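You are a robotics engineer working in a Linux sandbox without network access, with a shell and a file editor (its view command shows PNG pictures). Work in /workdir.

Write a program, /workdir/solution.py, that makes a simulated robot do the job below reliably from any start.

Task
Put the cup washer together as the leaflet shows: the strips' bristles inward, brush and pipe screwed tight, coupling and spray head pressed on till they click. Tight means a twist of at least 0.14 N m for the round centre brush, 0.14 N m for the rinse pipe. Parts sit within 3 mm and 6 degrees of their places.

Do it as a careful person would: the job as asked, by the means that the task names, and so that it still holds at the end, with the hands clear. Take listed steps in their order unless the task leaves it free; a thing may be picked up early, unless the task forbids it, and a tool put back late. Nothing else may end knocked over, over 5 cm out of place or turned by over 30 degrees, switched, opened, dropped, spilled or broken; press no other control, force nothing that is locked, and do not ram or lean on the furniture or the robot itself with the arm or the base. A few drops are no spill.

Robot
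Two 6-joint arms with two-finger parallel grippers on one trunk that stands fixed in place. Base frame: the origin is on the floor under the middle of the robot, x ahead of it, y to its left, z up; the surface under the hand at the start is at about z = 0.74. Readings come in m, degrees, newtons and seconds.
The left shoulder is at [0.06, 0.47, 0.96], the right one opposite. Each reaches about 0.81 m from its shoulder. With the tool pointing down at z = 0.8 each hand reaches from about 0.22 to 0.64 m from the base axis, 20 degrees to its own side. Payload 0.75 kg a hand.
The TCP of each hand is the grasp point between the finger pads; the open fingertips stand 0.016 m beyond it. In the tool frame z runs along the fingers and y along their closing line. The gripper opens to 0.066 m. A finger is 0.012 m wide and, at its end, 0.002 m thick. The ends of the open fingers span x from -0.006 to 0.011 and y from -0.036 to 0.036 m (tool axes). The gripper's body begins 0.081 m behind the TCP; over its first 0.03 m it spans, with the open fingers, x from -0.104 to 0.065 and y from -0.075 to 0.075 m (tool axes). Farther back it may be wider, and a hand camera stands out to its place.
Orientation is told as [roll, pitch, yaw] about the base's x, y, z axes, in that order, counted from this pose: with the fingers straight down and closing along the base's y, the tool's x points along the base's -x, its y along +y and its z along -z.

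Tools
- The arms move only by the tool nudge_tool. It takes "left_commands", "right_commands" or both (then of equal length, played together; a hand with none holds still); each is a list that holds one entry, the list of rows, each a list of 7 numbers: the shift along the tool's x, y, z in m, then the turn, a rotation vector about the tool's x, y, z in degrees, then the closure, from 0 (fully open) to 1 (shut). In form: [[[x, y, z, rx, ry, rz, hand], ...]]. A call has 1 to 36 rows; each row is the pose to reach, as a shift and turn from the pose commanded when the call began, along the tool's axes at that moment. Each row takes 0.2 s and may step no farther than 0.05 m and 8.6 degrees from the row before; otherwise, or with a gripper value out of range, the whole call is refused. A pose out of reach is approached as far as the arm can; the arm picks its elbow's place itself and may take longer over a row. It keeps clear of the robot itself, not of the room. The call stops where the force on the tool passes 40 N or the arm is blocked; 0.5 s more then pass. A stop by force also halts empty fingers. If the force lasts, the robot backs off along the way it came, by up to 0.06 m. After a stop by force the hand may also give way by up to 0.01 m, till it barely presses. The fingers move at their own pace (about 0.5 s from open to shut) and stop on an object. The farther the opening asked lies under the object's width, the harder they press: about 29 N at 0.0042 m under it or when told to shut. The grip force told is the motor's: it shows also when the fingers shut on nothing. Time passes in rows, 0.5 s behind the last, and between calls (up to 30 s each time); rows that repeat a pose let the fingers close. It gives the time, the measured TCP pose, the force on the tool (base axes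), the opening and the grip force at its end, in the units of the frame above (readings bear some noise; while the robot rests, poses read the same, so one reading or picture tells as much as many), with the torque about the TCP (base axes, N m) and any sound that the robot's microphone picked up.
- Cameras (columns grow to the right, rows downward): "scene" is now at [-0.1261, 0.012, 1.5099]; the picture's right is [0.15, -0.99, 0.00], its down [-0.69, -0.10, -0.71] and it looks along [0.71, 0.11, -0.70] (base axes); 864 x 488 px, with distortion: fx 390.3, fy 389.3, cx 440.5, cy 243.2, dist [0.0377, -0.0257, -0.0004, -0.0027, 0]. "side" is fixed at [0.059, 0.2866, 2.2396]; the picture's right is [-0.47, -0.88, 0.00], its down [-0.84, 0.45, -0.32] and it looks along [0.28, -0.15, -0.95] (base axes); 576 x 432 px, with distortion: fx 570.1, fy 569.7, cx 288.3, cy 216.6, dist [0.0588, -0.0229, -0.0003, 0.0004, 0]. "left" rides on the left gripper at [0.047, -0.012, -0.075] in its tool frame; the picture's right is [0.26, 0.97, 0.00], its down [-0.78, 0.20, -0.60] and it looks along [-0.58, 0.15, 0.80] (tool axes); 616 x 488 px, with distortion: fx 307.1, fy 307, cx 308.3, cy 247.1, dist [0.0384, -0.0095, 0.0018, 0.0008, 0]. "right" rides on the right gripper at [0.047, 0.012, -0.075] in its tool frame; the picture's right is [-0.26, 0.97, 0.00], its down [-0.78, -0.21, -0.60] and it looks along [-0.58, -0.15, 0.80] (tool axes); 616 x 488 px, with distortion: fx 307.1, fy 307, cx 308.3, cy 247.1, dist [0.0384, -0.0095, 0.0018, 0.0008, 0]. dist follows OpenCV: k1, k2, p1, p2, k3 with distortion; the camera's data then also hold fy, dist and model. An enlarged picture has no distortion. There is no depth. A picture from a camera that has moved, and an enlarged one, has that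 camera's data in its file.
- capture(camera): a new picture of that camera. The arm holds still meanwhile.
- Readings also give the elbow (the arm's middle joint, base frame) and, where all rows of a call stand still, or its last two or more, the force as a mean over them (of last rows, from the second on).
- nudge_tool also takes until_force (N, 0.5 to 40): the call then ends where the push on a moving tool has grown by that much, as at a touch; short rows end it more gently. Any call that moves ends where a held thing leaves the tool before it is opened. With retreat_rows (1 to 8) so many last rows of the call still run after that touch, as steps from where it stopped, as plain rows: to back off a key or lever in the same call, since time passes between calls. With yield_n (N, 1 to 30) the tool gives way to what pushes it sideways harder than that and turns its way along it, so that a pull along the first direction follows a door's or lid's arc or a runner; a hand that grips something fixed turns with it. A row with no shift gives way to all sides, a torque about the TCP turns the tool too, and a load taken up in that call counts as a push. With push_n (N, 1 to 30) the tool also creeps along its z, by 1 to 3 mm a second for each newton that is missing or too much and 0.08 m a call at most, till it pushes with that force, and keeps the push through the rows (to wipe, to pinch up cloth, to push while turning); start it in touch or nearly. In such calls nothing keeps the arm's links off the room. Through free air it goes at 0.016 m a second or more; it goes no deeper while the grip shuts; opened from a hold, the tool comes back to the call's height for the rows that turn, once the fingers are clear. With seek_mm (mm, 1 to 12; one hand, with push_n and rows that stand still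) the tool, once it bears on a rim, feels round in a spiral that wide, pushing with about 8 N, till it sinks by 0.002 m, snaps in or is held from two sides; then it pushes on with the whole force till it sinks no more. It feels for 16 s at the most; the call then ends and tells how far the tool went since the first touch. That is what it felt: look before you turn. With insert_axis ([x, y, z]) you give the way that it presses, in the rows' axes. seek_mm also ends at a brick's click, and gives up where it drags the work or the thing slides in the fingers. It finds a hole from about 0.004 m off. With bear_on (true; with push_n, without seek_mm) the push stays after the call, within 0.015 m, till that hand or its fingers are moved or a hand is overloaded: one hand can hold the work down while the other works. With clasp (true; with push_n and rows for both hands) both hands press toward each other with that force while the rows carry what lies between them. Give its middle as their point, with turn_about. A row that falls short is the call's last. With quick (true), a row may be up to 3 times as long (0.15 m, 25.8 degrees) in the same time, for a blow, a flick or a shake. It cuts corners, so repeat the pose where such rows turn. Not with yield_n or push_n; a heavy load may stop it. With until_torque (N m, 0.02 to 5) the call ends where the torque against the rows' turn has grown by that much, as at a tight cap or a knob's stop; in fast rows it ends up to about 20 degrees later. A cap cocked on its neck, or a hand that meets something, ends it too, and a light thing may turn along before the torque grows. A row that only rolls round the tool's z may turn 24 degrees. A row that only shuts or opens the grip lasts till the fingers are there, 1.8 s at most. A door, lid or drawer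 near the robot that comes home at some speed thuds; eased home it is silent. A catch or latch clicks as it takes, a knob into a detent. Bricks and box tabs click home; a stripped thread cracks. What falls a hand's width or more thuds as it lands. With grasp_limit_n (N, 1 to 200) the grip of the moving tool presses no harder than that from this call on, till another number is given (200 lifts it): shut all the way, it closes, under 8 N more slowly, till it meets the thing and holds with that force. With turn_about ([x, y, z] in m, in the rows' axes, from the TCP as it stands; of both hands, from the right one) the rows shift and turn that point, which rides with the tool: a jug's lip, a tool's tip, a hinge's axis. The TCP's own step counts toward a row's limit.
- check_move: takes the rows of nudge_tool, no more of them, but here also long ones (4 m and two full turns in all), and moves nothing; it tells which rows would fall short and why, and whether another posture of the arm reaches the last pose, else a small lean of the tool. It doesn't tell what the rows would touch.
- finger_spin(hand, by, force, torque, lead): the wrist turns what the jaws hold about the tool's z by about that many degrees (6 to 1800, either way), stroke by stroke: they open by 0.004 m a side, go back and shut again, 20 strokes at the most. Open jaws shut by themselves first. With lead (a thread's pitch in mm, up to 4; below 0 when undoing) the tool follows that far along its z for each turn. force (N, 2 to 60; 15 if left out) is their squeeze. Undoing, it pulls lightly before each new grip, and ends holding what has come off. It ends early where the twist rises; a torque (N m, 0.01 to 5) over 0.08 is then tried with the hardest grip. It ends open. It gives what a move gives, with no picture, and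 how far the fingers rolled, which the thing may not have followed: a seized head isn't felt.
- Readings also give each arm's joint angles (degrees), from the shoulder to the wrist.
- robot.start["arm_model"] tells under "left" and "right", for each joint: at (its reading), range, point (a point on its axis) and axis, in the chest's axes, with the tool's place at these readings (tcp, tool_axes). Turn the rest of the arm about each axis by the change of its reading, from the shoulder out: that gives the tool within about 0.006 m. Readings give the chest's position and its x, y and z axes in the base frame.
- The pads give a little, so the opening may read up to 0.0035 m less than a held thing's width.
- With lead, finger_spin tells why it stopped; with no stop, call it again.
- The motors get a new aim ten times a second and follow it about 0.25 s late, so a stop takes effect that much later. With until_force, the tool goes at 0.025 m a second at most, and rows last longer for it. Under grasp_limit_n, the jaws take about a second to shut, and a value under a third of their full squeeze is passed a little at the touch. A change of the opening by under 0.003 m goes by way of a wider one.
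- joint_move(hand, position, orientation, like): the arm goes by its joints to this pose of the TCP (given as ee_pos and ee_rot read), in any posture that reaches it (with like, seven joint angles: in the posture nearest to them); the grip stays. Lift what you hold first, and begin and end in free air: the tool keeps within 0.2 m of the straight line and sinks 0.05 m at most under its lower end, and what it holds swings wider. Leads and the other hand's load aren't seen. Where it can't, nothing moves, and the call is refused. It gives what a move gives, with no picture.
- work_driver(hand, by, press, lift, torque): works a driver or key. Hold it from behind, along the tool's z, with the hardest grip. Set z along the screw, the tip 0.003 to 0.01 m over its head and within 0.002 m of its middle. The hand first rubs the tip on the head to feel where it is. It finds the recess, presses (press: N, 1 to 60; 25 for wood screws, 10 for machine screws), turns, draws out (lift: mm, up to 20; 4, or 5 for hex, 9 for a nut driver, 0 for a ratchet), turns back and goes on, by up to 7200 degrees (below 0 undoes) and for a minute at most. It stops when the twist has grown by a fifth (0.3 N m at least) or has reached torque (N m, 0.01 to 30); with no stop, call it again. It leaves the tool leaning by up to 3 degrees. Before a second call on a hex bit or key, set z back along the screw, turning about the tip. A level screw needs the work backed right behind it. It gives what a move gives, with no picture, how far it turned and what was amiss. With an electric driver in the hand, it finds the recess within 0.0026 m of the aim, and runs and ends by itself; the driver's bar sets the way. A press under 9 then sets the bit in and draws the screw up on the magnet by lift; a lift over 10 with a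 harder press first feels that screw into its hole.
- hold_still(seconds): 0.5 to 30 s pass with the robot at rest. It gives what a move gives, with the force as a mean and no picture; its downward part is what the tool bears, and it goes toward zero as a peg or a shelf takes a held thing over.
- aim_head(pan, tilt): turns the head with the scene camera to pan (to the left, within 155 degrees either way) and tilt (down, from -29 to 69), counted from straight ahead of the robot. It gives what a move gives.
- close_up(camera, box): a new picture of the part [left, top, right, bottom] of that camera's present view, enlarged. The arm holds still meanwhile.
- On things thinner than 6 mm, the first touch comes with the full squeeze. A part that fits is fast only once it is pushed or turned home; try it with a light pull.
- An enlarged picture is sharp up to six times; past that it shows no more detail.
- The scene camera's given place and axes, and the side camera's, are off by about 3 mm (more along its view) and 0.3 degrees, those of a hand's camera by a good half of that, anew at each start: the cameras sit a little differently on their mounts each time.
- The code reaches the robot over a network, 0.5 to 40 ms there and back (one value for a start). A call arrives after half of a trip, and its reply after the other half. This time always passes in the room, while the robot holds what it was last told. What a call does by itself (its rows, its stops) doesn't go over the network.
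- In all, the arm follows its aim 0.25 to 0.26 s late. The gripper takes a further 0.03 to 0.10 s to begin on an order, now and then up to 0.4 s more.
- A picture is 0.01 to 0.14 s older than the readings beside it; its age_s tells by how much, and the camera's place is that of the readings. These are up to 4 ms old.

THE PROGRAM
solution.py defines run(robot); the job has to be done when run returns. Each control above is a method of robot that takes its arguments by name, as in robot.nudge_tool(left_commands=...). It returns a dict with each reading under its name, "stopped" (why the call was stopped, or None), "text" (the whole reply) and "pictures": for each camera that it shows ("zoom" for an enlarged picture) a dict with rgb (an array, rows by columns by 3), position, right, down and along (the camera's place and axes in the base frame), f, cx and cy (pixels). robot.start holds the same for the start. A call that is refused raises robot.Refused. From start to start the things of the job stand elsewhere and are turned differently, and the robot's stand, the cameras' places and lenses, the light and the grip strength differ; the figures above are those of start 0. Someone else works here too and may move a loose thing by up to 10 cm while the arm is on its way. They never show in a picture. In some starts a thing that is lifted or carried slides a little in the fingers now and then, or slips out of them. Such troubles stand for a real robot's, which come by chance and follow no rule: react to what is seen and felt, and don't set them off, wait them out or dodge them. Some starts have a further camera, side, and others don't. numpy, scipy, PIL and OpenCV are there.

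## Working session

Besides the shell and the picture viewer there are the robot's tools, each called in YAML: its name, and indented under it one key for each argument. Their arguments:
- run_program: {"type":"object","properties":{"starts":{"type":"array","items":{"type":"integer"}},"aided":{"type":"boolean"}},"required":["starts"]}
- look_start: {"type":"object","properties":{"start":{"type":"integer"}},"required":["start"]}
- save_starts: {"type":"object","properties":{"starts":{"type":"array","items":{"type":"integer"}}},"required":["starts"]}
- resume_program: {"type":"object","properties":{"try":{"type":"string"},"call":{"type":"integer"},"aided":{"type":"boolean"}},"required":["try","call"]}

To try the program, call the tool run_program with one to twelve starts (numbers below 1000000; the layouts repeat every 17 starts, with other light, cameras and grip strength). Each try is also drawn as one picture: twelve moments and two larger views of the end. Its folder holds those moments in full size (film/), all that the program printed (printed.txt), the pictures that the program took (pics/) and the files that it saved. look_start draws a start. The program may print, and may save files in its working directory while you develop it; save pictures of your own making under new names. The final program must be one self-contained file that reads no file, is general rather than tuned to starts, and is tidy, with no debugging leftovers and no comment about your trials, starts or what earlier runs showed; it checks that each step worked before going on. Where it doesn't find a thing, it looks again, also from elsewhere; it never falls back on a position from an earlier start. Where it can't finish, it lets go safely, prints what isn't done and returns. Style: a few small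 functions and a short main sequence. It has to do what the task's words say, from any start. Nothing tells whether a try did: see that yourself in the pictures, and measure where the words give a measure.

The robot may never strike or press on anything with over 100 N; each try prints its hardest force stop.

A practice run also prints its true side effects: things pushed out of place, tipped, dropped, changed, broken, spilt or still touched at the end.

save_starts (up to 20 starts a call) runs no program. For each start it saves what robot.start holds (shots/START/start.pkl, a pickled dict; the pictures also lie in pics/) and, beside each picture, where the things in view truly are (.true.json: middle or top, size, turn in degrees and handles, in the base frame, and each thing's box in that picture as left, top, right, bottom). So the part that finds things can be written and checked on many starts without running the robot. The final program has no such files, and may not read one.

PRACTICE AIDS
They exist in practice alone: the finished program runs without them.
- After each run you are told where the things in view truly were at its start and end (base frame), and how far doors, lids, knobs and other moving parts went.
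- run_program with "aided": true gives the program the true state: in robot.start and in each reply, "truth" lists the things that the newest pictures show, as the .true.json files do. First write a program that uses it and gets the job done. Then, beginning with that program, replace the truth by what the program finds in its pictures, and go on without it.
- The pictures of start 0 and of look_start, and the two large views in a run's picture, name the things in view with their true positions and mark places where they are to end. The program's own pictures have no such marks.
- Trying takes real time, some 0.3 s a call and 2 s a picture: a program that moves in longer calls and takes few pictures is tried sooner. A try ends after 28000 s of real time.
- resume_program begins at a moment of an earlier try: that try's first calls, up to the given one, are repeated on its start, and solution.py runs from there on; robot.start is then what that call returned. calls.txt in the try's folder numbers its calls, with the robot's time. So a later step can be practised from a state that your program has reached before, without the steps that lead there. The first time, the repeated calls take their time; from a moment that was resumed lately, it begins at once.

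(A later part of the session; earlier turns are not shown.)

```bash
cd /workdir; cat dev/25_shapes.py dev/30_kin.py dev/40_arm.py dev/45_rig.py
```

```text
# ---------------------------------------------------------------- the washer, its parts and the hand

POT, CAGE, SIEVE, STUD, NIPPLE = (-66, 0), (26, -54), (118, -52), (74, 0), (120.2, 54.2)
DECK = 34


def washer_shape():
    shape = Shape().box((-146.8, -78.8, 7), (146.8, 78.8, DECK - 1.2))
    corners = np.array([(-143.3, -75.3, 0), (143.3, -75.3, 0), (143.3, 75.3, 0), (-143.3, 75.3, 0)])
    for (z, sign), k in itertools.product(((10.5, -1), (29, 1)), range(4)):
        shape.line(corners[k - 1] + z * UP, corners[k] + z * UP, 4.7, unit(corners[k - 1] + corners[k]) + sign * UP)
    shape.drum(64, DECK, 154, POT, 60).circle(11, 40, POT)
    shape.drum(15.5, DECK, 46.3, CAGE, 12.5, 0.8, rounded=True).drum(18.5, DECK, 42.2, SIEVE, 15.6, 0.8, rounded=True)
    shape.drum(12.8, DECK, 46, STUD).drum(4.5, 46, 59.3, STUD, top=1.2)
    shape.drum(12.8, DECK, 39.8, NIPPLE).drum(7.1, 40, 58, NIPPLE, top=1.3)
    for k, side in itertools.product(range(4), (1, -1)):
        rib = [(56, 12.9), (50, 12.9), (50, 9.5), (47, 9.5), (47, 16), (56, 16)]
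        rib = apply(shift(*POT, 152) @ turn(z=45 + 90 * k), [(x, side * y, 0) for x, y in rib])
        for a in (0, 3, 4):
            shape.line(rib[a], rib[a + 1])
    return shape


def pipe_on(shape, at=(0, 0), z=0):
    return shape.drum(13, z, z + 22, at).drum(7, z + 22, z + 125, at, top=1.4)


def rest_shape():
    shape = Shape().drum(12.8, 0, 18, bore=8.4, top=0.5)
    for k in range(4):
        shape.box((12, -3.5, 0), (45.6, 3.5, 6.5), turn(z=90 * k), edges=True)
    return shape


def hand_shape(opening, boxes=()):
    """The fingers, and some boxes of the hand's body, in the tool's frame."""
    shape, sections = Shape(), ((17, (0, 8), (0, 2)), (-52, (-28, 29), (3, 28)), (-81, (-20, 20), (3, 28)))
    for side in (1, -1):
        shape.hull([(x, side * (y + opening / 2 / MM), z) for z, xs, ys in sections for x in xs for y in ys])
    for corners in boxes:
        shape.box(*corners)
    return shape


WASHER, WASHER_WITH_PIPE = washer_shape(), pipe_on(washer_shape(), STUD, 46)
TABLE_TOP = Shape().box((-2000, -2000, -50), (2000, 2000, 0)), shift(z=TABLE)
BODY_BOXES = (((-30, -75, -108), (30, 75, -81)), ((30, -22, -100), (66, 22, -72)),
              ((-104, -24, -150), (-55, 24, -100)), ((-30, -32, -235), (30, 32, -120)))
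BRISTLES = [(x, y * side, z) for x, y in ((3, 6.5), (20, 9)) for side in (1, -1) for z in (14, 114)]
SHAPES = {
    "cage": Shape().drum(12, 0, 38).circle(10.3, 38),
    "sieve": Shape().drum(15, 0, 5).drum(6, 5, 28, top=1.4),
    "coupling": Shape().drum(14, 0, 22, foot=0.5).drum(11, 22, 32).drum(5.8, 33.8, 56, bore=3.9),
    "brush": Shape().tube(26, 16, 110).drum(9, 0, 14).line((0, 0, 113), (0, 0, 122), 9).drum(13, 123, 151, top=0.5),
    "strip": Shape().box((-3.1, -11.9, 0), (3.1, 11.9, 140), edges=True).hull(BRISTLES),
    "ring": Shape().drum(68, 0, 34, bore=47, top=6.5, rounded=True),
    "pipe": pipe_on(Shape()),
    "sleeve": Shape().drum(12, 0, 26, bore=7.7),
    "rest": rest_shape(),
    "head": Shape().drum(12, 0, 22, top=7, foot=0.5, rounded=True),
    "nut": pipe_on(Shape()),
    "socket": Shape().tube(15.5, 0, 12),
    "boss": Shape().tube(12.8, 0, 25),
    "nipple": Shape().tube(7.1, 0, 24),
}


# ---------------------------------------------------------------- the arms' kinematics

SHOULDER = {"left": np.array([0.06, 0.47, 0.96]), "right": np.array([0.06, -0.47, 0.96])}
UPPER, FORE, HAND, CRANK = 0.3059, 0.3, 0.1997, 11.31
DOWN = turn(y=180)
LOWEST, HIGHEST = np.array([-170, -95, 30, -120, 15, -168]), np.array([170, 66, 165, 120, 121, 168])
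STIFFNESS = np.array([75, 265, 227, 56, 100, 60])  # N m per radian
DRAG = np.array([0.23, 0.6, 0.42, 0.1, 0.15, 0.22])  # degrees that a joint trails for its friction
WEIGHTS = np.array([[0, 0, 0], [3.5, 2.3, 0], [0, 2.3, 1.35], [0, 0, 0.42], [0, 0, 0.47], [0, 0, 0]])  # N m of level links


def chain(side, q):
    """The frames after each of the six joints, and that of the TCP."""
    links = (shift(*SHOULDER[side]) @ turn(z=q[0]), turn(y=q[1] + CRANK), shift(z=UPPER) @ turn(y=q[2] - CRANK),
             turn(z=q[3]), shift(z=FORE) @ turn(y=q[4]), turn(z=q[5]), shift(z=HAND))
    return list(itertools.accumulate(links, np.matmul))


def forward(side, q):
    return chain(side, q)[-1]


def inverse(side, pose):
    """Joint angles (degrees, elbow up) for a TCP pose or an array of them; too far gives a straight elbow."""
    x, y, z = np.moveaxis(pose[..., :3, 3] - HAND * pose[..., :3, 2] - SHOULDER[side], -1, 0)
    far = np.minimum(np.sqrt(x * x + y * y + z * z), UPPER + FORE - 1e-6)
    inner = np.arccos(np.clip((UPPER ** 2 + far ** 2 - FORE ** 2) / (2 * UPPER * far), -1, 1))
    bend = np.arccos(np.clip((far ** 2 - UPPER ** 2 - FORE ** 2) / (2 * UPPER * FORE), -1, 1))
    heading, lean = np.arctan2(y, x), np.arctan2(np.hypot(x, y), z) - inner
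    forearm = Rotation.from_euler("ZY", np.stack([heading, lean + bend], -1)).as_matrix()
    rest = np.swapaxes(forearm, -1, -2) @ pose[..., :3, :3]
    angles = (heading, lean, bend, np.arctan2(rest[..., 1, 2], rest[..., 0, 2]),
              np.arccos(np.clip(rest[..., 2, 2], -1, 1)), np.arctan2(rest[..., 2, 1], -rest[..., 2, 0]))
    return np.degrees(np.stack(angles, -1)) + (0, -CRANK, CRANK, 0, 0, 0)


def leeway(side, pose):
    """How many degrees the joints keep from their limits; below zero the pose is out of reach."""
    q = inverse(side, pose)
    return np.minimum(q - LOWEST, HIGHEST - q).min(-1)


def give(side, q, push):
    """By how many degrees the joints yield to the arm's weight while the TCP pushes with this force."""
    *frames, tcp = chain(side, q)
    axes = np.array([frame[:3, k] for frame, k in zip(frames, (2, 1, 1, 2, 1, 2))])
    levers = axes @ np.cross(UP, [frames[1][:3, 2], frames[2][:3, 2], tcp[:3, 2]]).T
    torques = np.cross(axes, tcp[:3, 3] - np.array(frames)[:, :3, 3]) @ push - (levers * WEIGHTS).sum(1)
    return np.degrees(torques / STIFFNESS)


def pose_read(reply, side):
    pose = shift(*reply[side + "_ee_pos"])
    pose[:3, :3] = Rotation.from_euler("xyz", reply[side + "_ee_rot"], degrees=True).as_matrix()
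    return pose @ DOWN


def nearest_side(point):
    return "left" if point[1] > 0 else "right"


def tool_at(point, heading, tilt):
    """The TCP pose whose fingers close level and lean by tilt toward heading."""
    return shift(*point) @ turn(z=heading) @ turn(y=180 - tilt)


# ---------------------------------------------------------------- moving an arm

OPENING = 0.066
NO_PUSH = np.zeros(3)


class Trouble(Exception):
    """A step did not work."""


class Arm:
    """One soft arm. Its poses are true ones: the readings plus the joints' estimated offsets."""

    def __init__(self, robot, side):
        self.robot, self.side = robot, side
        self.offset, self.bias, self.closure, self.clicked, self.hold = np.zeros(6), np.zeros(6), 0.0, False, None
        self.home = tool_at((0.28, np.copysign(0.55, SHOULDER[side][1]), 1.08), np.copysign(20, SHOULDER[side][1]), 0)
        self.update(robot.start)
        self.aim = self.read + give(side, self.read, NO_PUSH)

    def update(self, reply):
        self.reply, self.read = reply, inverse(self.side, pose_read(reply, self.side))
        self.width = reply[self.side + "_gripper_width"]
        self.clicked = self.clicked or "snap" in reply["text"]

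    @property
    def pose(self):
        return forward(self.side, self.read + self.offset)

    def reset(self, pose):
        """Go to a pose by the joints, after which the commanded pose is known exactly."""
        angles = Rotation.from_matrix((pose @ DOWN)[:3, :3]).as_euler("xyz", degrees=True)
        self.update(self.robot.joint_move(hand=self.side, position=pose[:3, 3].tolist(), orientation=angles.tolist()))
        self.aim = inverse(self.side, pose)

    def send(self, aims, **options):
        """Play commanded joint angles as rows, with rows between where the steps are too long."""
        rows = []
        for before, aim in zip([self.aim, *aims], aims):
            poses = [forward(self.side, q) for q in np.linspace(before, aim, 13 if norm(aim - before) > 9 else 2)]
            steps = np.array([gap(a, b) for a, b in zip(poses, poses[1:])])
            count = max(norm(steps[:, :3]).max() / 0.046, norm(steps[:, 3:]).max() / 8.2) * len(steps)
            rows += list(np.linspace(before, aim, int(count) + 2)[1:])
        for first in range(0, len(rows), 36):
            steps = [inv(forward(self.side, self.aim)) @ forward(self.side, q) for q in rows[first:first + 36]]
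            commands = [[[*step[:3, 3].tolist(), *rotvec(step).tolist(), self.closure] for step in steps]]
            self.update(self.robot.nudge_tool(**{self.side + "_commands": commands}, **options))
            self.aim = rows[first:first + 36][-1]
            if self.reply["stopped"]:
                self.aim = self.read
                if "until_torque" in options:
                    return
                raise Trouble(self.reply["stopped"])

    def follow(self, path, push=None):
        """Lead the joints along a path of true angles, aiming ahead by what weight, friction and a push take.

        Without a push the hand is in free air, and what the joints fall short teaches the bias.
        """
        path, aims = np.array(path) - self.offset, []
        for before, q in zip([self.read, *path], path):
            way = np.clip((q - before) / 0.1, -1, 1)
            rest = q + give(self.side, q, NO_PUSH if push is None else push) + self.bias
            aims.append(rest + DRAG * way)
        self.send(aims + [aims[-1]] * 2 + [rest])
        if push is None:
            self.bias += 0.4 * np.clip(path[-1] - self.read, -1, 1) * np.abs(way)

    def track(self, goal, step=0.012):
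        """The joint angles along the straight way to a pose."""
        start, way = self.pose, gap(self.pose, goal)
        count = int(max(norm(way[:3]) / step, norm(way[3:]) / 6)) + 1
        return [inverse(self.side, twist(way * (k + 1) / count, start[:3, 3]) @ start) for k in range(count)]

    def line(self, goal, step=0.012, push=None):
        self.follow(self.track(goal, step), push)

    def settle(self, goal, within=0.0012, tries=3):
        """Go to a pose, and again while the hand ends too far from it."""
        for _ in range(tries):
            self.line(goal)
            if norm(gap(self.pose, goal)[:3]) < within:
                return

    def press(self, force, depth=0.001):
        """Push down with this force, from where the hand stands."""
        self.line(shift(z=-depth) @ self.pose, push=-force * UP)

    def relax(self):
        self.follow([self.read + self.offset], NO_PUSH)

    def grip(self, opening, limit=200):
        self.closure = float(np.clip(1 - opening / OPENING, 0, 1))
        self.send([self.aim] * 3, grasp_limit_n=limit)


# ---------------------------------------------------------------- cameras and calibration

SEEN, LOCKED = 0.27, 0.38  # the least shares of edges for a part and for the washer
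BLOCKS = {"left": [1, 1, 1.5, 3, 3, 3], "right": [1, 1, 1.5, 3, 3, 3],
          "left camera": [0.001] * 3 + [0.2] * 3, "right camera": [0.001] * 3 + [0.2] * 3,
          "scene camera": [0.003, 0.003, 0.005, 0.3, 0.3, 0.3], "washer": [0, 0, 0.0003, 0, 0, 0]}


class Rig:
    """The cameras, with a Kalman filter for the joints' offsets, the cameras' mounts and the washer's place."""

    def __init__(self, robot, arms):
        self.robot, self.arms = robot, arms
        self.state, self.covariance = np.zeros((len(BLOCKS), 6)), np.diag(np.ravel(list(BLOCKS.values())) ** 2)
        self.lenses = {name: View(robot.start["pictures"][name]) for name in ("left", "right", "scene")}
        self.shape = WASHER
        self.mounts = {side: inv(pose_read(robot.start, side)) @ self.lenses[side].pose for side in arms}

    @property
    def washer(self):
        return shift(z=TABLE) @ shift(*self.state[-1, :3]) @ turn(*self.state[-1, 3:])

    def doubt(self, distance):
        """Allow for the washer to have slid by about this much."""
        self.covariance[-6:, -6:] += np.diag([distance, distance, 0, 0, 0, 300 * distance]) ** 2

    def place_washer(self, pose):
        self.state[-1, [0, 1, 5]] = *pose[:2, 3], bearing(pose[:3, 0])
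        self.doubt(0.01)

    def true_camera(self, name, given, state):
        block = dict(zip(BLOCKS, state))
        if name in self.arms:
            read = self.arms[name].read
            given = forward(name, read + block[name]) @ inv(forward(name, read)) @ given
        return given @ twist(block[name + " camera"], np.zeros(3))

    def camera_in_hand(self, side):
        return self.mounts[side] @ twist(dict(zip(BLOCKS, self.state))[side + " camera"], np.zeros(3))

    def look(self, name, points=None, least=0.25):
        """An enlarged picture of some points, or of all that the camera sees."""
        lens = self.lenses[name]
        if name in self.arms:
            lens.pose = self.arms[name].pose @ self.mounts[name]
        middle, half = lens.size / 2, lens.size / 2
        if points is not None:
            pixels = lens.project(points).clip(0, lens.size)
            half = half * np.clip((np.ptp(pixels, axis=0) / lens.size).max(), least, 1)
            middle = np.clip((pixels.min(0) + pixels.max(0)) / 2, half, lens.size - half)
        box = np.r_[middle - half, middle + half].round().astype(int).tolist()
        view = View(self.robot.close_up(camera=name, box=box)["pictures"]["zoom"])
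        view.name = name
        view.pose = lens.pose = self.true_camera(name, view.given, self.state)
        if name in self.arms:
            view.hand = hand_shape(self.arms[name].width), inv(self.mounts[name])
        return view

    def expect(self, view):
        """How the washer's pose in the view, as a step about the camera, depends on the filter's state."""
        def seen(state):
            washer = shift(z=TABLE) @ shift(*state[-1, :3]) @ turn(*state[-1, 3:])
            return view.pose @ inv(self.true_camera(view.name, view.given, state)) @ washer
        steps = 1e-4 * np.eye(self.state.size).reshape(-1, *self.state.shape)
        return np.array([gap(self.washer, seen(self.state + step), view.pose[:3, 3]) for step in steps]).T / 1e-4

    def learn(self, slopes, surprise, noise):
        """Update the filter; a great surprise means that the washer has slid."""
        if surprise @ np.linalg.solve(slopes @ self.covariance @ slopes.T + noise, surprise) > 25:
            note("surprise", surprise)
            self.doubt(0.01)
        gain = self.covariance @ slopes.T @ np.linalg.inv(slopes @ self.covariance @ slopes.T + noise)
        self.state += (gain @ surprise).reshape(self.state.shape)
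        self.covariance -= gain @ slopes @ self.covariance
        self.covariance[:12, :12] += 0.02 ** 2 * np.eye(12)
        self.arms["left"].offset, self.arms["right"].offset = self.state[:2]

    def lock(self, view, others=()):
        """Fit the washer in a view, learn from it and set the view's pose by it; view.doubt is about the camera."""
        eye, slopes = view.pose[:3, 3], self.expect(view)
        wobble = doubt_of([0.8] * 3 + [0.25] * 3) * (1 if view.name in self.arms else 0.02)
        view.doubt = slopes @ self.covariance @ slopes.T + wobble
        found = search(self.shape, self.washer, view, 2.25 * np.diag(np.diag(view.doubt)), eye, others)
        note("lock", view, self.shape, found.pose, found.share)
        if found.share > LOCKED:
            self.learn(slopes, gap(self.washer, found.pose, eye), found.doubt + wobble)
            view.pose, view.doubt = self.washer @ inv(found.pose) @ view.pose, found.doubt
        return found.share > LOCKED
```

```bash
cd /workdir; cat dev/50_plan.py
```

```text
# ---------------------------------------------------------------- the parts, and how to hold them

ALOFT = TABLE + 0.22
REACH = 0.596
GAPE = 0.016


@dataclass
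class Kind:
    """How a kind of part is held and where it goes, in millimetres."""
    width: float  # between the fingers
    tips: float  # height of the fingertips on the part
    seat: tuple  # its foot in the washer's frame, when it is set down
    mouth: float = 0  # how far above that it begins to slide in
    shaft: float = 0  # how far it must come straight down before its mouth
    home: float = 0  # how much deeper it is pressed or screwed
    folds: int = 24  # how often it looks the same in one turn
    stand: float = 0  # how high above the table it is kept at first


KINDS = {
    "cage": Kind(24, 19, (*CAGE, DECK), 12),
    "sieve": Kind(12, 11.5, (*SIEVE, DECK), 8),
    "coupling": Kind(28, 4, (*NIPPLE, 41), 17, home=1),
    "brush": Kind(26, 128, (*POT, 46), 10.5, 100, home=6, stand=16),
    "strip": Kind(24, 123, (*POT, DECK), 118, folds=1, stand=15),
    "ring": Kind(21, 12, (*POT, 146), 8, 20),
    "pipe": Kind(14, 85, (*STUD, 52), 7, home=6, stand=16),
    "sleeve": Kind(24, 6, (*STUD, 68), 103),
    "rest": Kind(26, 3.5, (*STUD, 94), 77, folds=4),
    "head": Kind(24, 3.5, (*STUD, 160), 11, home=3),
    "nut": Kind(26, 4, (*STUD, 46)),
    "socket": Kind(31, 3.5, (*CAGE, DECK)),
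    "boss": Kind(25.6, 3.5, (*STUD, DECK)),
    "nipple": Kind(14.2, 8.5, (*NIPPLE, DECK)),
}
LEAFLET = ["cage", "sieve", "coupling", "brush", *["strip"] * 4, "ring", "pipe", "sleeve", "rest", "head"]


class Part:
    """A part is first loose, then seated, and done once it needs no more pressing or screwing."""

    def __init__(self, name, channel=0):
        self.name, self.kind, self.shape = name, KINDS[name], SHAPES[name]
        self.seat = shift(*MM * np.array(self.kind.seat))
        if name == "strip":
            self.seat = self.seat @ turn(z=45 + 90 * channel) @ shift(x=0.0542) @ turn(z=180)
        self.pose, self.stand, self.seated, self.done = None, None, False, False
        self.spins = np.array([turn(z=360 * k / self.kind.folds) for k in range(self.kind.folds)])
        self.radius = norm(self.shape.corners()[:, :2]).max()

    @property
    def lying(self):
        return self.pose[2, 2] < 0.7

    def grasps(self):
        """The TCP poses on the part, each with its tilt and the width that it spans."""
        headings = {"strip": (0, 90, 180, 270), "rest": (45,), "ring": (90, 270)}.get(self.name, (0,))
        at = (0.058 if self.name == "ring" else 0, 0, self.kind.tips * MM)
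        tilts = [*range(-130, -30, 10), *range(40, 140, 10)] if self.lying else range(-50, 61, 10)
        tilts = range(-35, 36, 5) if self.name == "strip" and not self.lying else tilts
        for heading, tilt, back in itertools.product(headings, tilts, (0, 3, 6) if self.lying else (0,)):
            width = 6 if self.name == "strip" and heading % 180 else self.kind.width
            yield pinch(at, heading, tilt) @ shift(z=-back * MM), abs(tilt - 5) + 5 * back, width * MM


@dataclass
class Hold:
    """A part in a hand: grasp is the TCP's pose on the part, spin the part's turn where it is put."""
    arm: Arm
    part: Part
    grasp: np.ndarray
    width: float
    spin: np.ndarray
    origin: np.ndarray = None  # where it was picked up

    @property
    def pose(self):
        return self.arm.pose @ inv(self.grasp)

    @property
    def load(self):
        """How far the part may hang below the TCP."""
        return self.grasp[2, 3]

    @property
    def firm(self):
        return abs(self.arm.width + 0.0015 - self.width) < 0.004


class Cell:
    """The robot and all that is known of the things on the table."""

    def __init__(self, robot):
        self.robot = robot
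        self.arms = {side: Arm(robot, side) for side in SHOULDER}
        self.rig = Rig(robot, self.arms)
        self.parts = [Part(name, k) for k, name in enumerate(LEAFLET)]
        self.room = None

    def other(self, arm):
        return next(other for other in self.arms.values() if other is not arm)

    def held(self):
        return next((arm.hold for arm in self.arms.values() if arm.hold), None)

    def loose(self):
        return [part for part in self.parts if not part.seated]

    def seat(self, part):
        return self.rig.washer @ part.seat

    def fixture(self, name):
        """Something that is fast on the washer, as a part to take hold of."""
        part = Part(name)
        part.pose, part.done = self.seat(part), True
        return part

    def bodies(self, but=None):
        """The parts and their stands as (shape, pose) pairs."""
        poses = [(part, self.seat(part) if part.seated else part.pose) for part in self.parts if part is not but]
        stands = [part.stand for part in self.parts if part.stand]
        return [(part.shape, pose) for part, pose in poses if pose is not None] + stands

    def solids(self, but=None):
        return [(WASHER, self.rig.washer), *self.bodies(but)]

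    def hands(self, but):
        return [(hand_shape(arm.width, BODY_BOXES), arm.pose) for side, arm in self.arms.items() if side != but]


def pinch(point, heading, tilt):
    """The TCP pose whose pads lie on the vertical through a point, with their lowest corner as high as the point."""
    pose = tool_at(point, heading, tilt) @ shift(-0.003, 0, -0.007)
    return shift(z=point[2] - apply(pose, [(0, 0, 0.016), (0.008, 0, 0.016)])[:, 2].min()) @ pose


def block_points(low, high):
    """Points about a centimetre apart on the faces of a box (millimetres)."""
    points = np.array(list(itertools.product(*(np.linspace(a, b, int(2 + (b - a) / 14)) for a, b in zip(low, high)))))
    return points[((points == low) | (points == high)).any(1)]


BODY = MM * np.vstack([block_points(*corners) for corners in BODY_BOXES])


def hand_points(opening):
    """Points on the hand in the tool's frame, and the margin that each is to keep."""
    tips = [(0, 0, 16), (8, 0, 16), (0, 2, 16), (8, 2, 16)]
    finger = np.linspace(tips, [(-28, 3, -52), (29, 3, -52), (-28, 28, -52), (29, 28, -52)], 10).reshape(-1, 3) * MM
    points = np.vstack([finger + (0, opening / 2, 0), finger * (1, -1, 1) - (0, opening / 2, 0), BODY])
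    return points, np.interp(points[:, 2], (-0.08, 0.016), (0.008, 0.0018))


def clearance(poses, points, margins, bodies):
    """By how many times their margins (up to three) the points keep off the table and the bodies, for each pose."""
    points = points @ np.swapaxes(poses[:, :3, :3], 1, 2) + poses[:, None, :3, 3]
    nearest, lowest, highest = points[..., 2] - TABLE, points.min((0, 1)), points.max((0, 1))
    for shape, pose in bodies:
        corners = shape.corners(pose)
        low, high = corners.min(0) - 0.025, corners.max(0) + 0.025
        if (low < highest).all() and (high > lowest).all():
            close = ((points > low) & (points < high)).all(-1)
            nearest[close] = np.minimum(nearest[close], shape.distance(apply(inv(pose), points[close])))
    return np.minimum(nearest / margins, 3).min(1)


def raised(side, poses, height):
    """The poses so much higher, and drawn toward the shoulder as far as the arm's length and the wrist's bend demand."""
    poses = shift(z=height) @ poses
    wrist = poses[..., :3, 3] - HAND * poses[..., :3, 2] - SHOULDER[side]
    inward, span = unit(wrist[..., :2]), norm(wrist[..., :2])[..., None]
    poses[..., :2, 3] -= inward * (span - np.sqrt(REACH ** 2 - wrist[..., 2:] ** 2)).clip(0)
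    for _ in range(12):
        bent = inverse(side, poses)[..., 4:5] > HIGHEST[4] - 0.1
        if not bent.any():
            break
        poses[..., :2, 3] -= 0.008 * inward * bent
    return poses


def heights(pose, load):
    """The steps of height from a pose to where the hand, with a load that hangs so far below it, clears everything."""
    climb = max(ALOFT + load - pose[2, 3], 0.02)
    return np.linspace(0, climb, int(climb / 0.025) + 2)


def comfort(side, poses, straight, opening, bodies, load):
    """How good it is to come down to each pose, straight for the last stretch; -inf where it can't be done."""
    slack = np.minimum(leeway(side, poses), leeway(side, shift(z=straight) @ poses))
    room, able, hand = np.full(len(poses), 3.0), slack > 0, hand_points(opening)
    for height in heights(poses[0], load):
        if able.any():
            above = raised(side, poses[able], height)
            room[able] = np.minimum(room[able], clearance(above, *hand, bodies)) * (leeway(side, above) > 0)
            able &= room > 1
    return np.where(able, np.minimum(slack, 15) / 5 + room - np.abs(inverse(side, poses)[:, 3]) / 60, -np.inf)


def pull(cell, part):
    """How far a part must be drawn straight up to come free of its stand or seat."""
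    in_seat = norm((part.pose - cell.seat(part))[:2, 3]) < 0.015
    return MM * (part.kind.mouth + part.kind.shaft if in_seat else 1.3 * part.kind.stand) + 0.015


def takes(cell, part, straight):
    """The holds by which a part can be taken, each with a score for every spin of the part."""
    for arm, (grasp, strain, width) in itertools.product(cell.arms.values(), part.grasps()):
        poses = part.pose @ part.spins @ grasp
        scores = comfort(arm.side, poses, straight, width + GAPE, cell.solids(part), grasp[2, 3]) - strain / 12
        if scores.max() > -np.inf:
            yield Hold(arm, part, grasp, width, np.eye(4)), scores


def best_hold(options):
    """The hold of the best (score, hold, spin) option, with its part turned by that spin; or None."""
    score, hold, spin = max(options, key=lambda option: option[0], default=(-np.inf, None, None))
    if score > -np.inf:
        hold.part.pose = hold.part.pose @ spin
        return hold
    return None


def hold_to_carry(cell, part, goal, straight=0.015):
    """The best way for one hand to take a part and bring it down on goal; or None."""
    options = []
    for hold, scores in takes(cell, part, pull(cell, part)):
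        poses = goal @ part.spins @ hold.grasp
        ends = comfort(hold.arm.side, poses, straight, hold.width + GAPE / 2, cell.solids(part), hold.load)
        hold.spin = part.spins[ends.argmax()]
        options.append((scores.max() + ends.max(), hold, part.spins[scores.argmax()]))
    return best_hold(options)


def hold_to_move(cell, part, motion=np.eye(4)):
    """The best way for one hand to take a part and lead it through a motion without lifting it; or None."""
    options = []
    for hold, scores in takes(cell, part, 0.02):
        starts = part.pose @ part.spins @ hold.grasp
        slack = np.minimum(leeway(hold.arm.side, motion @ starts), leeway(hold.arm.side, shift(z=0.02) @ motion @ starts))
        roll = np.abs(inverse(hold.arm.side, motion @ starts) - inverse(hold.arm.side, starts)).max(1)
        scores = np.where((slack > 1) & (roll < 120), scores + np.minimum(slack, 10) / 5, -np.inf)
        options.append((scores.max(), hold, part.spins[scores.argmax()]))
    return best_hold(options)


# ---------------------------------------------------------------- moving about

def rise(arm, load=0.0):
    arm.follow([inverse(arm.side, raised(arm.side, arm.pose, height)) for height in heights(arm.pose, load)[1:]])


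def swing(arm, goal):
    """The joint angles that lead to a pose, on a way that sinks no lower than its ends."""
    floor, end = min(arm.pose[2, 3], goal[2, 3]), inverse(arm.side, goal)
    start = arm.read + arm.offset
    poses = [forward(arm.side, q) for q in np.linspace(start, end, int(np.abs(end - start).max() / 15) + 2)[1:]]
    return [inverse(arm.side, raised(arm.side, pose, max(floor - pose[2, 3], 0))) for pose in poses]


def come_over(arm, goal, load=0.0):
    """Swing over a pose and come down to it."""
    top, *descent = [raised(arm.side, goal, height) for height in heights(goal, load)[::-1]]
    arm.follow(swing(arm, top) + [inverse(arm.side, pose) for pose in descent])


def park(arm):
    """Take the hand, with whatever it holds, out of the head camera's way."""
    load = arm.hold.load if arm.hold else 0.0
    if arm.pose[2, 3] < ALOFT + load - 0.005:
        rise(arm, load)
    if norm((arm.pose - arm.home)[:2, 3]) > 0.02:
        arm.follow(swing(arm, shift(z=max(ALOFT + load - arm.home[2, 3], 0)) @ arm.home))


def park_both(cell):
    for arm in sorted(cell.arms.values(), key=lambda arm: -arm.pose[2, 3]):
        park(arm)
```

```bash
cd /workdir; cat dev/55_find.py dev/60_skills.py
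```

```text
# ---------------------------------------------------------------- finding things on the table

PITCH = 0.004
SURE = 0.72
GRID = np.stack(np.meshgrid(np.arange(0.16, 0.86, PITCH), np.arange(-0.52, 0.68, PITCH), TABLE, indexing="ij"), -1)[:, :, 0]
TONES = {  # redness, blueness and brightness against the table's wood
    "wood": (0, 0.02, -0.2), "grey": (-0.22, 0.28, 0), "dark": (-0.25, 0.3, -1.35), "orange": (0.42, -0.2, -0.75),
    "brass": (-0.04, -0.35, -0.1), "red": (0.8, 0.18, -0.88), "green": (-0.85, -0.17, -0.15), "yellow": (-0.15, -0.65, 0.3),
}
MARKS = {  # points of each part by their tone, the large parts first
    "ring": {"grey": 57 * ring_of(8) + 32 * UP},
    "brush": {"red": np.outer((132, 145), UP), "dark": np.outer((25, 50, 75), UP)},
    "strip": {"grey": np.outer((126, 135), UP), "dark": [(12, 0, 35), (12, 0, 65), (12, 0, 95)]},
    "rest": {"green": np.vstack([22 * ring_of(4), 38 * ring_of(4)]) + 4 * UP},
    "pipe": {"brass": np.outer((0, 8), UP), "grey": np.outer((50, 80, 110), UP)},
    "coupling": {"brass": np.outer((0, 10, 20, 30, 45), UP)},
    "cage": {"orange": np.outer((0, 6, 12, 18), UP), "grey": np.outer((38,), UP)},
    "head": {"yellow": np.outer((2, 10, 18), UP)},
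    "sieve": {"grey": np.vstack([np.outer((12, 24), UP), 10 * ring_of(4) + 4 * UP])},
    "sleeve": {"grey": np.vstack([np.outer((0, 6), UP), 10 * ring_of(4) + 24 * UP])},
}
FALLEN = {"cage": (90, 180), "sieve": (111,), "coupling": (103,), "brush": (90,), "strip": (-90, 90), "pipe": (93,),
          "sleeve": (90,), "head": (90,)}  # the pitches at which a part can lie


def washer_outline(view, mounted):
    """Likely poses of the washer, from the largest blue patch in a view of the whole table."""
    red, green, blue = np.moveaxis(cv2.resize(view.rgb, view.size // 3, interpolation=cv2.INTER_AREA).astype(int), -1, 0)
    mask = cv2.morphologyEx(((blue > 1.45 * red + 4) & (blue > green)).astype(np.uint8), cv2.MORPH_CLOSE, np.ones((3, 3)))
    count, labels, stats, middles = cv2.connectedComponentsWithStats(cv2.morphologyEx(mask, cv2.MORPH_OPEN, np.ones((3, 3))))
    if count < 2:
        return []
    largest = 1 + stats[1:, cv2.CC_STAT_AREA].argmax()
    mask, middle, guesses = labels == largest, view.on_plane(3 * middles[largest], TABLE + 0.05), []

    def blue_of(pose):
        covers = [view.silhouette(part.shape, pose @ part.seat, 3) for part in mounted if part.name == "ring"]
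        return view.silhouette(WASHER, pose, 3) > sum(covers)

    for yaw in range(0, 360, 10):
        pose = shift(*middle[:2], TABLE) @ turn(z=yaw)
        if blue_of(pose).any():
            pose = shift(*(middle - view.on_plane(3 * np.argwhere(blue_of(pose)).mean(0)[::-1], TABLE + 0.05))) @ pose
            guesses.append(((blue_of(pose) & mask).sum() / (blue_of(pose) | mask).sum(), pose))
    return [pose for _, pose in sorted(guesses, key=lambda guess: -guess[0])[:6]]


def find_washer(cell):
    """Measure the washer's place with the head camera, looking for it anew if it is not where it was."""
    rig, mounted = cell.rig, [part for part in cell.parts if part.seated]
    rig.doubt(0.002)
    for tilt in (50, 44, 56, 50):
        if rig.state[-1].any() and rig.lock(rig.look("scene", around(WASHER, rig.washer, 0.06)), cell.bodies()):
            return
        cell.robot.aim_head(pan=0, tilt=tilt)
        view, fits = rig.look("scene"), []
        for pose in washer_outline(view, mounted):
            others = [(part.shape, pose @ part.seat) for part in mounted]
            fits.append(fit(rig.shape, pose, view, doubt_of([20, 20, 0, 0, 0, 8]), pose[:3, 3], others,
                            spreads=(9, 9, 6, 6, 4, 3, 2, 1.5)))
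        if fits:
            rig.place_washer(max(fits, key=lambda result: result.share).pose)
    raise Trouble("the washer is not seen")


def around(shape, pose, margin):
    return np.vstack([shape.corners(pose) + margin * step for step in ring_of(4)])


def likeness(view):
    """For each tone, a picture of how well the view's pixels match it."""
    pixels = view.project(GRID[35:135:2, 40:245:2])
    colours = sample(view.blurred(0.7), pixels)[view.frames(pixels)] + 12
    warmth = colours[:, 0] / colours[:, 2]
    wood = np.median(colours[warmth >= np.percentile(warmth, 30)], 0)
    red, green, blue = np.moveaxis(np.log((view.blurred(0.7) + 12) / wood), -1, 0)
    tones = np.dstack([red - green, blue - green, green])
    match = {name: np.exp(-0.5 * (norm((tones - tone) / (0.16, 0.16, 0.6)) ** 2)) for name, tone in TONES.items()}
    total = sum(match.values()) + 0.02
    return {name: (value / total).astype(np.float32) for name, value in match.items()}


def covered(view, bodies):
    """The pixels that show these bodies."""
    mask = sum((view.silhouette(shape, pose) for shape, pose in bodies), np.zeros(view.size[::-1], np.uint8))
    return cv2.dilate(mask, np.ones((7, 7))) > 0


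def restings(part, fallen):
    """The ways in which a part can rest on the table, each turned about the vertical as often as makes a difference."""
    upright = [turn(z=yaw) @ shift(z=part.kind.stand * MM) for yaw in range(0, 360 // part.kind.folds, 15)]
    lying = [shift(z=-part.shape.corners(turn(y=pitch))[:, 2].min()) @ turn(y=pitch) for pitch in FALLEN.get(part.name, ())]
    return [upright] + [[turn(z=yaw) @ pose for yaw in range(0, 360, 20)] for pose in lying if fallen]


def tone_score(part, view, match, pose, places):
    """How well the tones at a part's marks, and not those beside it, match for a pose shifted to each place."""
    def matched(tone, points):
        pixels = view.project(places + points[:, None, None])
        return np.array([sample(match[tone], table) for table in pixels]) * view.frames(pixels)

    marks = {tone: apply(pose, MM * np.array(points)) for tone, points in MARKS[part.name].items()}
    main, aside = next(iter(marks)), (part.radius + 0.008) * view.pose[:3, 0]
    beside = matched(main, marks[main].mean(0) + np.array([aside, -aside]))
    return np.vstack([matched(tone, points) for tone, points in marks.items()]).mean(0) - 0.25 * beside.mean(0)


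def edge_score(part, view, pose, places):
    """How well the part's edges match for a pose shifted to each place."""
    middle = view.on_plane(view.size / 2, TABLE)
    points, _, normals = visible_edges(part.shape, shift(*middle) @ pose, view)
    pick = np.linspace(0, len(points), 50, endpoint=False).astype(int)
    return view.agreement(view.project(places[:, None] + points[pick] - middle), normals[pick], 2.0).mean(1) if len(points) else 0


def guesses(cell, part, view, match, poses):
    """A few places on the table or the washer's deck, with a turn among the poses, where the part may be."""
    on_deck = WASHER.distance(apply(inv(cell.rig.washer), GRID + 0.02 * UP)) < 0
    ground = GRID + DECK * MM * UP * on_deck[..., None]
    scores = np.zeros((len(poses), *GRID.shape[:2]))
    for score, pose in zip(scores, poses):
        tones = tone_score(part, view, match, pose, ground)
        likely = tones >= max(np.percentile(tones, 96), min(tones.max(), 0.2))
        score[likely] = tones[likely] + 2 * edge_score(part, view, pose, ground[likely])
    best, turns = scores.max(0), scores.argmax(0)
    peaks = map(tuple, np.argwhere((best == cv2.dilate(best, np.ones((7, 7)))) & (best > 0.3)))
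    return [shift(*ground[peak]) @ poses[turns[peak]] for peak in sorted(peaks, key=lambda peak: -best[peak])[:4]]


def loose_doubt(part, pose, reach):
    """The doubt and the pivot for fitting a loose part that is within about reach millimetres of a pose."""
    lean = 1.5 if pose[2, 3] > TABLE + 0.008 else 0.2
    yaw = 6 if part.kind.folds < 24 or pose[2, 2] < 0.7 else 0
    return doubt_of([reach, reach, 1.5 + part.kind.stand / 8, lean, lean, yaw]), apply(pose, part.kind.tips * MM * UP)


def recognise(cell, part, pose, view, match):
    """Fit a loose part near a pose. Returns how sure that is, by its edges and tones, and the fitted pose."""
    found = fit(part.shape, pose, view, *loose_doubt(part, pose, 4), cell.solids(part), spreads=(5, 4, 3, 2, 1.5, 1.5))
    tones = tone_score(part, view, match, found.pose, np.zeros((1, 1, 3))).item()
    shown = view.shows(part.shape.corners(found.pose), cell.solids(part)).mean()
    note("guess", view, part.shape, found.pose, found.share, part.name, tones, shown)
    return found.share * min(1.5 * shown, 1) + min(tones, 0.6) / 2, found.pose


def detect(cell, part, views, fallen):
    """The pose of a part in one of the (view, likeness) pairs; or None."""
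    found, known = [], [(other.shape, other.pose) for other in cell.loose() if other.pose is not None]
    for view, match in views:
        taken = covered(view, known)
        match = {tone: np.where(taken, np.minimum(match[tone], 0.25), match[tone]) for tone in MARKS[part.name]}
        for poses in restings(part, fallen):
            found += [recognise(cell, part, pose, view, match) for pose in guesses(cell, part, view, match, poses)]
    score, pose = max(found, key=lambda option: option[0], default=(0, None))
    return pose if score > SURE else None


def lookout(cell, arm, point):
    """A hand camera's view of the table around a point, which also calibrates that arm."""
    way = unit((point - SHOULDER[arm.side]) * (1, 1, 0))
    arm.follow(swing(arm, raised(arm.side, tool_at(point - 0.14 * way, bearing(way), 12), ALOFT - point[2])))
    view = cell.rig.look(arm.side)
    cell.rig.lock(view, cell.bodies())
    park(arm)
    return view


def lookouts(cell):
    """Views from the empty hands: of the washer, of what it hides from the head, and of the table's front."""
    washer = cell.rig.washer[:3, 3]
    for point in (washer, washer + (0.2, 0, 0), np.array([0.3, 0, TABLE])):
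        for arm in cell.arms.values():
            if not arm.hold:
                yield lookout(cell, arm, point)


def measure_room(cell, views):
    """For each point of the grid, how far it is from anything but bare table, the washer and the loose parts."""
    bare = np.zeros(GRID.shape[:2], np.uint8)
    for view, match in views:
        known = covered(view, [(WASHER, cell.rig.washer), *cell.bodies()])
        pixels = view.project(GRID)
        bare |= (sample(np.maximum(match["wood"], known), pixels) > 0.35) & view.frames(pixels)
    bare = cv2.morphologyEx(bare, cv2.MORPH_CLOSE, np.ones((5, 5)))
    for shape, pose in (part.stand for part in cell.parts if part.stand):
        bare[shape.distance(apply(inv(pose), GRID + MM * UP)) < 0] = 0
    return PITCH * cv2.distanceTransform(bare, cv2.DIST_L2, 5)


def place_found(part, pose):
    part.pose = pose
    if pose is not None and part.kind.stand and not part.lying:
        part.stand = Shape().tube(36, 0, 34 if part.name == "strip" else 16), shift(*pose[:2, 3], TABLE)


def is_gone(cell, part, views):
    """Whether the views look on the part's place and do not show it there."""
    middle = part.shape.corners(part.pose).mean(0, keepdims=True)
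    scores = [recognise(cell, part, part.pose, *pair)[0] for pair in views if pair[0].shows(middle, cell.solids(part))[0]]
    return max(scores, default=1) < SURE - 0.1


def survey(cell, fallen=False):
    """Find the washer, the loose parts and the free room: from the head and, for what is missing, from the hands."""
    find_washer(cell)
    held = [arm.hold.part for arm in cell.arms.values() if arm.hold]
    parts = [part for name in MARKS for part in cell.loose() if part.name == name and part not in held]
    tiles = [[(x, y, z) for x, z in ((0.2, TABLE), (0.72, TABLE + 0.1)) for y in ys] for ys in ((0, 0.6), (-0.46, 0.14))]
    views = [(view, likeness(view)) for view in (cell.rig.look("scene", tile) for tile in tiles)]
    for part in parts:
        if part.pose is not None and is_gone(cell, part, views):
            part.pose = None
    for part in parts:
        if part.pose is None:
            place_found(part, detect(cell, part, views, fallen))
    cell.room = measure_room(cell, views)
    others = lookouts(cell)
    while any(part.pose is None for part in parts) and (view := next(others, None)):
        for part in parts:
            if part.pose is None:
                place_found(part, detect(cell, part, [(view, likeness(view))], fallen))


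# ---------------------------------------------------------------- picking up and putting down

def spot(cell, hold, reach):
    """Find the part anew with the hand's camera, within about reach millimetres. Returns how far off it was."""
    part, rig, before = hold.part, cell.rig, hold.part.pose
    if part.done:
        on_washer = inv(rig.washer) @ before
        rig.doubt(0.1 * reach * MM)
        seen = rig.lock(rig.look(hold.arm.side), cell.bodies())
        part.pose = rig.washer @ on_washer
    else:
        view = rig.look(hold.arm.side, around(part.shape, before, reach * MM + 0.01), least=0.5)
        found = search(part.shape, before, view, *loose_doubt(part, before, reach), cell.solids(part))
        note("spot", view, part.shape, found.pose, found.share, gap(before, found.pose))
        seen = found.share > SEEN
        part.pose = found.pose if seen else None
    if not seen:
        raise Trouble(f"the {part.name} is not where it was seen")
    return norm(((part.pose - before) @ hold.grasp)[:2, 3])


def take(cell, hold, limit=200):
    """Bring the open fingers round the part, guided by the hand's camera, and shut them."""
    arm, part = hold.arm, hold.part
    arm.closure = 1 - (hold.width + GAPE) / OPENING
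    top = part.shape.corners(part.pose)[:, 2].max() - apply(part.pose @ hold.grasp, (0.004, 0, 0.016))[2]
    come_over(arm, raised(arm.side, part.pose @ hold.grasp, top + 0.02))
    for reach in (10, 3, 3):
        if spot(cell, hold, reach) < 0.002 and reach < 10:
            break
        arm.settle(raised(arm.side, part.pose @ hold.grasp, min(top + 0.002, 0.05)), 0.002)
    arm.settle(part.pose @ hold.grasp, 0.0016)
    if norm(gap(arm.pose, part.pose @ hold.grasp)[:3]) > 0.004:
        raise Trouble(f"the fingers do not get round the {part.name}")
    hold.grasp, arm.clicked = inv(part.pose) @ arm.pose, False
    arm.grip(0, limit)
    note("took", arm.side, part.name, arm.width, hold.width)
    if not hold.firm:
        raise Trouble(f"the fingers missed the {part.name}")


def pick(cell, hold):
    arm, part, draw = hold.arm, hold.part, pull(cell, hold.part)
    take(cell, hold)
    arm.hold, hold.origin, part.pose = hold, part.pose, None
    arm.line(raised(arm.side, arm.pose, draw), 0.008)
    rise(arm, hold.load)


def slide(arm, goal):
    """Lower the hand to a pose, giving way sideways, or till what it holds goes no deeper."""
    step, force = 0.008, 0
    while (height := arm.pose[2, 3] - goal[2, 3]) > 0.001 and force < 10:
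        goal, step = shift(*(arm.pose - goal)[:2, 3] / 2) @ goal, min(step, height)
        arm.line(shift(z=height - step) @ goal, 0.007, push=-force * UP)
        sunk = height - (arm.pose[2, 3] - goal[2, 3])
        note("slid", round(height * 1e3, 1), round(step * 1e3, 1), force, round(sunk * 1e3, 1))
        force, step = force + 3 * (sunk < step / 2), np.clip(2 * sunk, 0.003, 0.025)


def let_go(hold):
    """Open the fingers without a jolt and draw them off a little."""
    arm = hold.arm
    arm.relax()
    arm.grip(hold.width + GAPE / 2)
    arm.hold = None
    arm.line(raised(arm.side, arm.pose, 0.025))


def set_down(hold, pose):
    arm, goal = hold.arm, pose @ hold.grasp
    come_over(arm, raised(arm.side, goal, 0.03), hold.load)
    arm.settle(shift(z=0.006 + hold.part.kind.stand * MM) @ goal)
    slide(arm, shift(z=-0.002) @ goal)
    let_go(hold)
    hold.part.pose = pose
    park(arm)


# ---------------------------------------------------------------- putting a part in its seat

def watch(cell, hold):
    """Bring the other hand to where its camera sees the held part and its seat from the side."""
    arm, rig, foot, options = cell.other(hold.arm), cell.rig, hold.pose[:3, 3], []
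    lens, held, others = rig.lenses[arm.side], (hold.part.shape, hold.pose), cell.hands(arm.side) + cell.bodies()
    sightline = bearing(foot - (hold.arm.pose @ rig.mounts[hold.arm.side])[:3, 3])
    for aside, distance, tilt in itertools.product(range(-45, 46, 15), (0.28, 0.36), (10, 25, 40)):
        heading = bearing(foot - SHOULDER[arm.side]) + aside
        pose = tool_at((*foot[:2], ALOFT + 0.03), heading, 0) @ shift(x=distance) @ turn(y=-tilt)
        apart = norm(apply(hold.arm.pose, np.outer((0, -0.1, -0.2), UP))[:, None] - apply(pose, np.outer((0, -0.1), UP))).min()
        if leeway(arm.side, pose) > 3 and apart > 0.24 and pose[0, 3] > 0.16:
            lens.pose = pose @ rig.mounts[arm.side]
            part_edges = visible_edges(*held, lens, [(rig.shape, rig.washer), *others])[0]
            seat_edges = visible_edges(rig.shape, rig.washer, lens, [held, *others])[0]
            seen = np.sqrt(len(part_edges) * (norm(seat_edges - foot) < 0.07).sum())
            options.append((seen * abs(np.sin(np.radians(heading - sightline))) * (1 + tilt / 200) / distance ** 0.5, pose))
    if options:
        arm.follow(swing(arm, max(options, key=lambda option: option[0])[1]))


def refine(cell, part, pose, doubt, pivot, cameras):
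    """Fit a part near the washer in one camera after another. Returns its pose and whether any of them saw it."""
    rig, on_washer, seen = cell.rig, inv(cell.rig.washer) @ pose, False
    for name in cameras:
        view = rig.look(name, around(part.shape, rig.washer @ on_washer, 0.05), 0.17 if name == "scene" else 0.25)
        others = cell.hands(name) + cell.bodies(part)
        if rig.lock(view, [(part.shape, rig.washer @ on_washer), *others]):
            found = search(part.shape, rig.washer @ on_washer, view, doubt, pivot, [(rig.shape, rig.washer), *others])
            note("refine", view, part.shape, found.pose, found.share, gap(rig.washer @ on_washer, found.pose))
            if found.share > LOCKED:
                on_washer, doubt, seen = inv(rig.washer) @ found.pose, found.doubt + doubt_of([0.3] * 3 + [0.1] * 3), True
    return rig.washer @ on_washer, seen


def in_fingers(hold, view, hand):
    """Fit the held part in its own hand's view, allowing for more of a slide if it does not fit at once."""
    skew, fits = 3 if hold.part.name == "ring" else 1, []
    for scale in (1, 3):
        doubt = doubt_of([2.5 * scale, 1.5, 2.5 * scale, skew, 2 * scale, 1.5], hand[:3, :3])
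        fits.append(search(hold.part.shape, hand @ inv(hold.grasp), view, doubt, hand[:3, 3]))
        if fits[0].share > 0.5:
            break
    found = max(fits, key=lambda result: result.share)
    note("held", view, hold.part.shape, found.pose, found.share, gap(hand @ inv(hold.grasp), found.pose))
    if found.share < SEEN or not hold.firm:
        raise Trouble(f"the {hold.part.name} is not seen in the fingers")
    return found


def sight(cell, hold):
    """Measure the held part against the washer, with the cameras of both hands and of the head. Returns its pose."""
    arm, part, rig = hold.arm, hold.part, cell.rig
    near = rig.look(arm.side, np.vstack([around(part.shape, shift(z=z) @ hold.pose, 0.04) for z in (0, -0.03)]), least=0.6)
    hand = near.pose @ inv(rig.camera_in_hand(arm.side))
    found = in_fingers(hold, near, hand)
    in_camera, pivot = inv(near.pose) @ found.pose, hand[:3, 3]
    rig.doubt(0.001)
    locked = rig.lock(near, [(part.shape, found.pose), *cell.bodies()])
    camera = inv(rig.washer) @ near.pose
    doubt = 4 * (found.doubt + repivot(near.doubt, pivot - near.pose[:3, 3])) + doubt_of([0.4] * 3 + [0.2] * 3)
    pose, seen = refine(cell, part, near.pose @ in_camera, doubt, pivot, (cell.other(arm).side, "scene"))
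    if not (locked or seen):
        raise Trouble("the washer is not where it was seen")
    hold.grasp = inv(pose) @ rig.washer @ camera @ inv(rig.camera_in_hand(arm.side))
    note("=", inv(cell.seat(part)) @ pose)
    return pose


def line_up(cell, hold, height):
    """Hover with the part so high over its seat. Returns the hand's pose that would seat it."""
    for _ in range(5):
        pose = sight(cell, hold)
        seat = cell.seat(hold.part) @ hold.spin
        seated, error = seat @ inv(pose) @ hold.arm.pose, gap(pose, shift(z=height) @ seat)
        if norm(error[:3]) < 0.004 and norm(error[3:]) < 1.5:
            return seated
        if leeway(hold.arm.side, shift(z=height) @ seated) < -3:
            break
        hold.arm.settle(shift(z=height) @ seated)
    raise Trouble(f"the {hold.part.name} can't be lined up with its seat")


def enter(hold, seated):
    """Lower the part gently into the mouth of its seat. Tells whether it went in."""
    arm, mouth = hold.arm, shift(z=hold.part.kind.mouth * MM) @ seated
    arm.settle(shift(z=0.003) @ mouth, 0.0009, 4)
    arm.line(shift(z=-0.002) @ mouth, 0.002, NO_PUSH)
    for force in (2, 4):
        if arm.pose[2, 3] > mouth[2, 3] - 0.004:
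            arm.press(force, 0.002)
    note("entered", gap(mouth, arm.pose))
    return arm.pose[2, 3] < mouth[2, 3] - 0.0035


def in_channel(cell, hold):
    """Whether a strip that has gone down a little is in its channel, and not beside it."""
    error = inv(cell.seat(hold.part)) @ sight(cell, hold)
    return norm(error[:2, 3]) < 0.004


def insert(cell, hold):
    """Bring the held part over its seat, line it up and slide it in, feeling round the measured place if need be."""
    arm, part = hold.arm, hold.part
    hover = (part.kind.mouth + part.kind.shaft + 5) * MM
    come_over(arm, raised(arm.side, cell.seat(part) @ hold.spin @ hold.grasp, hover + 0.02), hold.load)
    watch(cell, hold)
    for attempt in range(15):
        if attempt % 3 == 0:
            aim = line_up(cell, hold, hover)
        seated = shift(*0.0006 * np.sqrt(max(attempt - 1, 0)) * turn(z=137.5 * attempt)[:3, 0]) @ aim
        if part.kind.shaft:
            arm.settle(shift(z=hover) @ seated)
        if enter(hold, seated) and (part.name != "strip" or in_channel(cell, hold)):
            return slide(arm, seated)
        arm.line(shift(z=hover) @ seated, push=NO_PUSH)
    raise Trouble(f"the {part.name} does not go in")


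def misfit(cell, part, seat):
    """How far the part is from a pose in the washer's frame, as a share of what is allowed."""
    error = inv(cell.rig.washer @ seat) @ part.pose
    turned = abs(wrap(bearing(error[:3, 0]), 360 / part.kind.folds)) * (part.kind.folds < 24)
    middle = part.shape.corners().mean(0)
    return max(norm(apply(error, middle) - middle) / 0.003, np.degrees(np.arccos(min(error[2, 2], 1))) / 5, turned / 5)


def inspect(cell, part, seat, cameras):
    """Measure a part that was let go, and tell whether it sits at this pose in the washer's frame."""
    cell.rig.doubt(0.001)
    pose = cell.rig.washer @ seat
    doubt = doubt_of([2, 2, 4, 3, 3, 4 * (part.kind.folds < 24)])
    pose, seen = refine(cell, part, pose, doubt, part.shape.corners(pose).mean(0), cameras)
    part.pose = pose if seen else None
    note("inspected", inv(cell.rig.washer @ seat) @ pose, seen and round(misfit(cell, part, seat), 2))
    return seen and misfit(cell, part, seat) < 1
```

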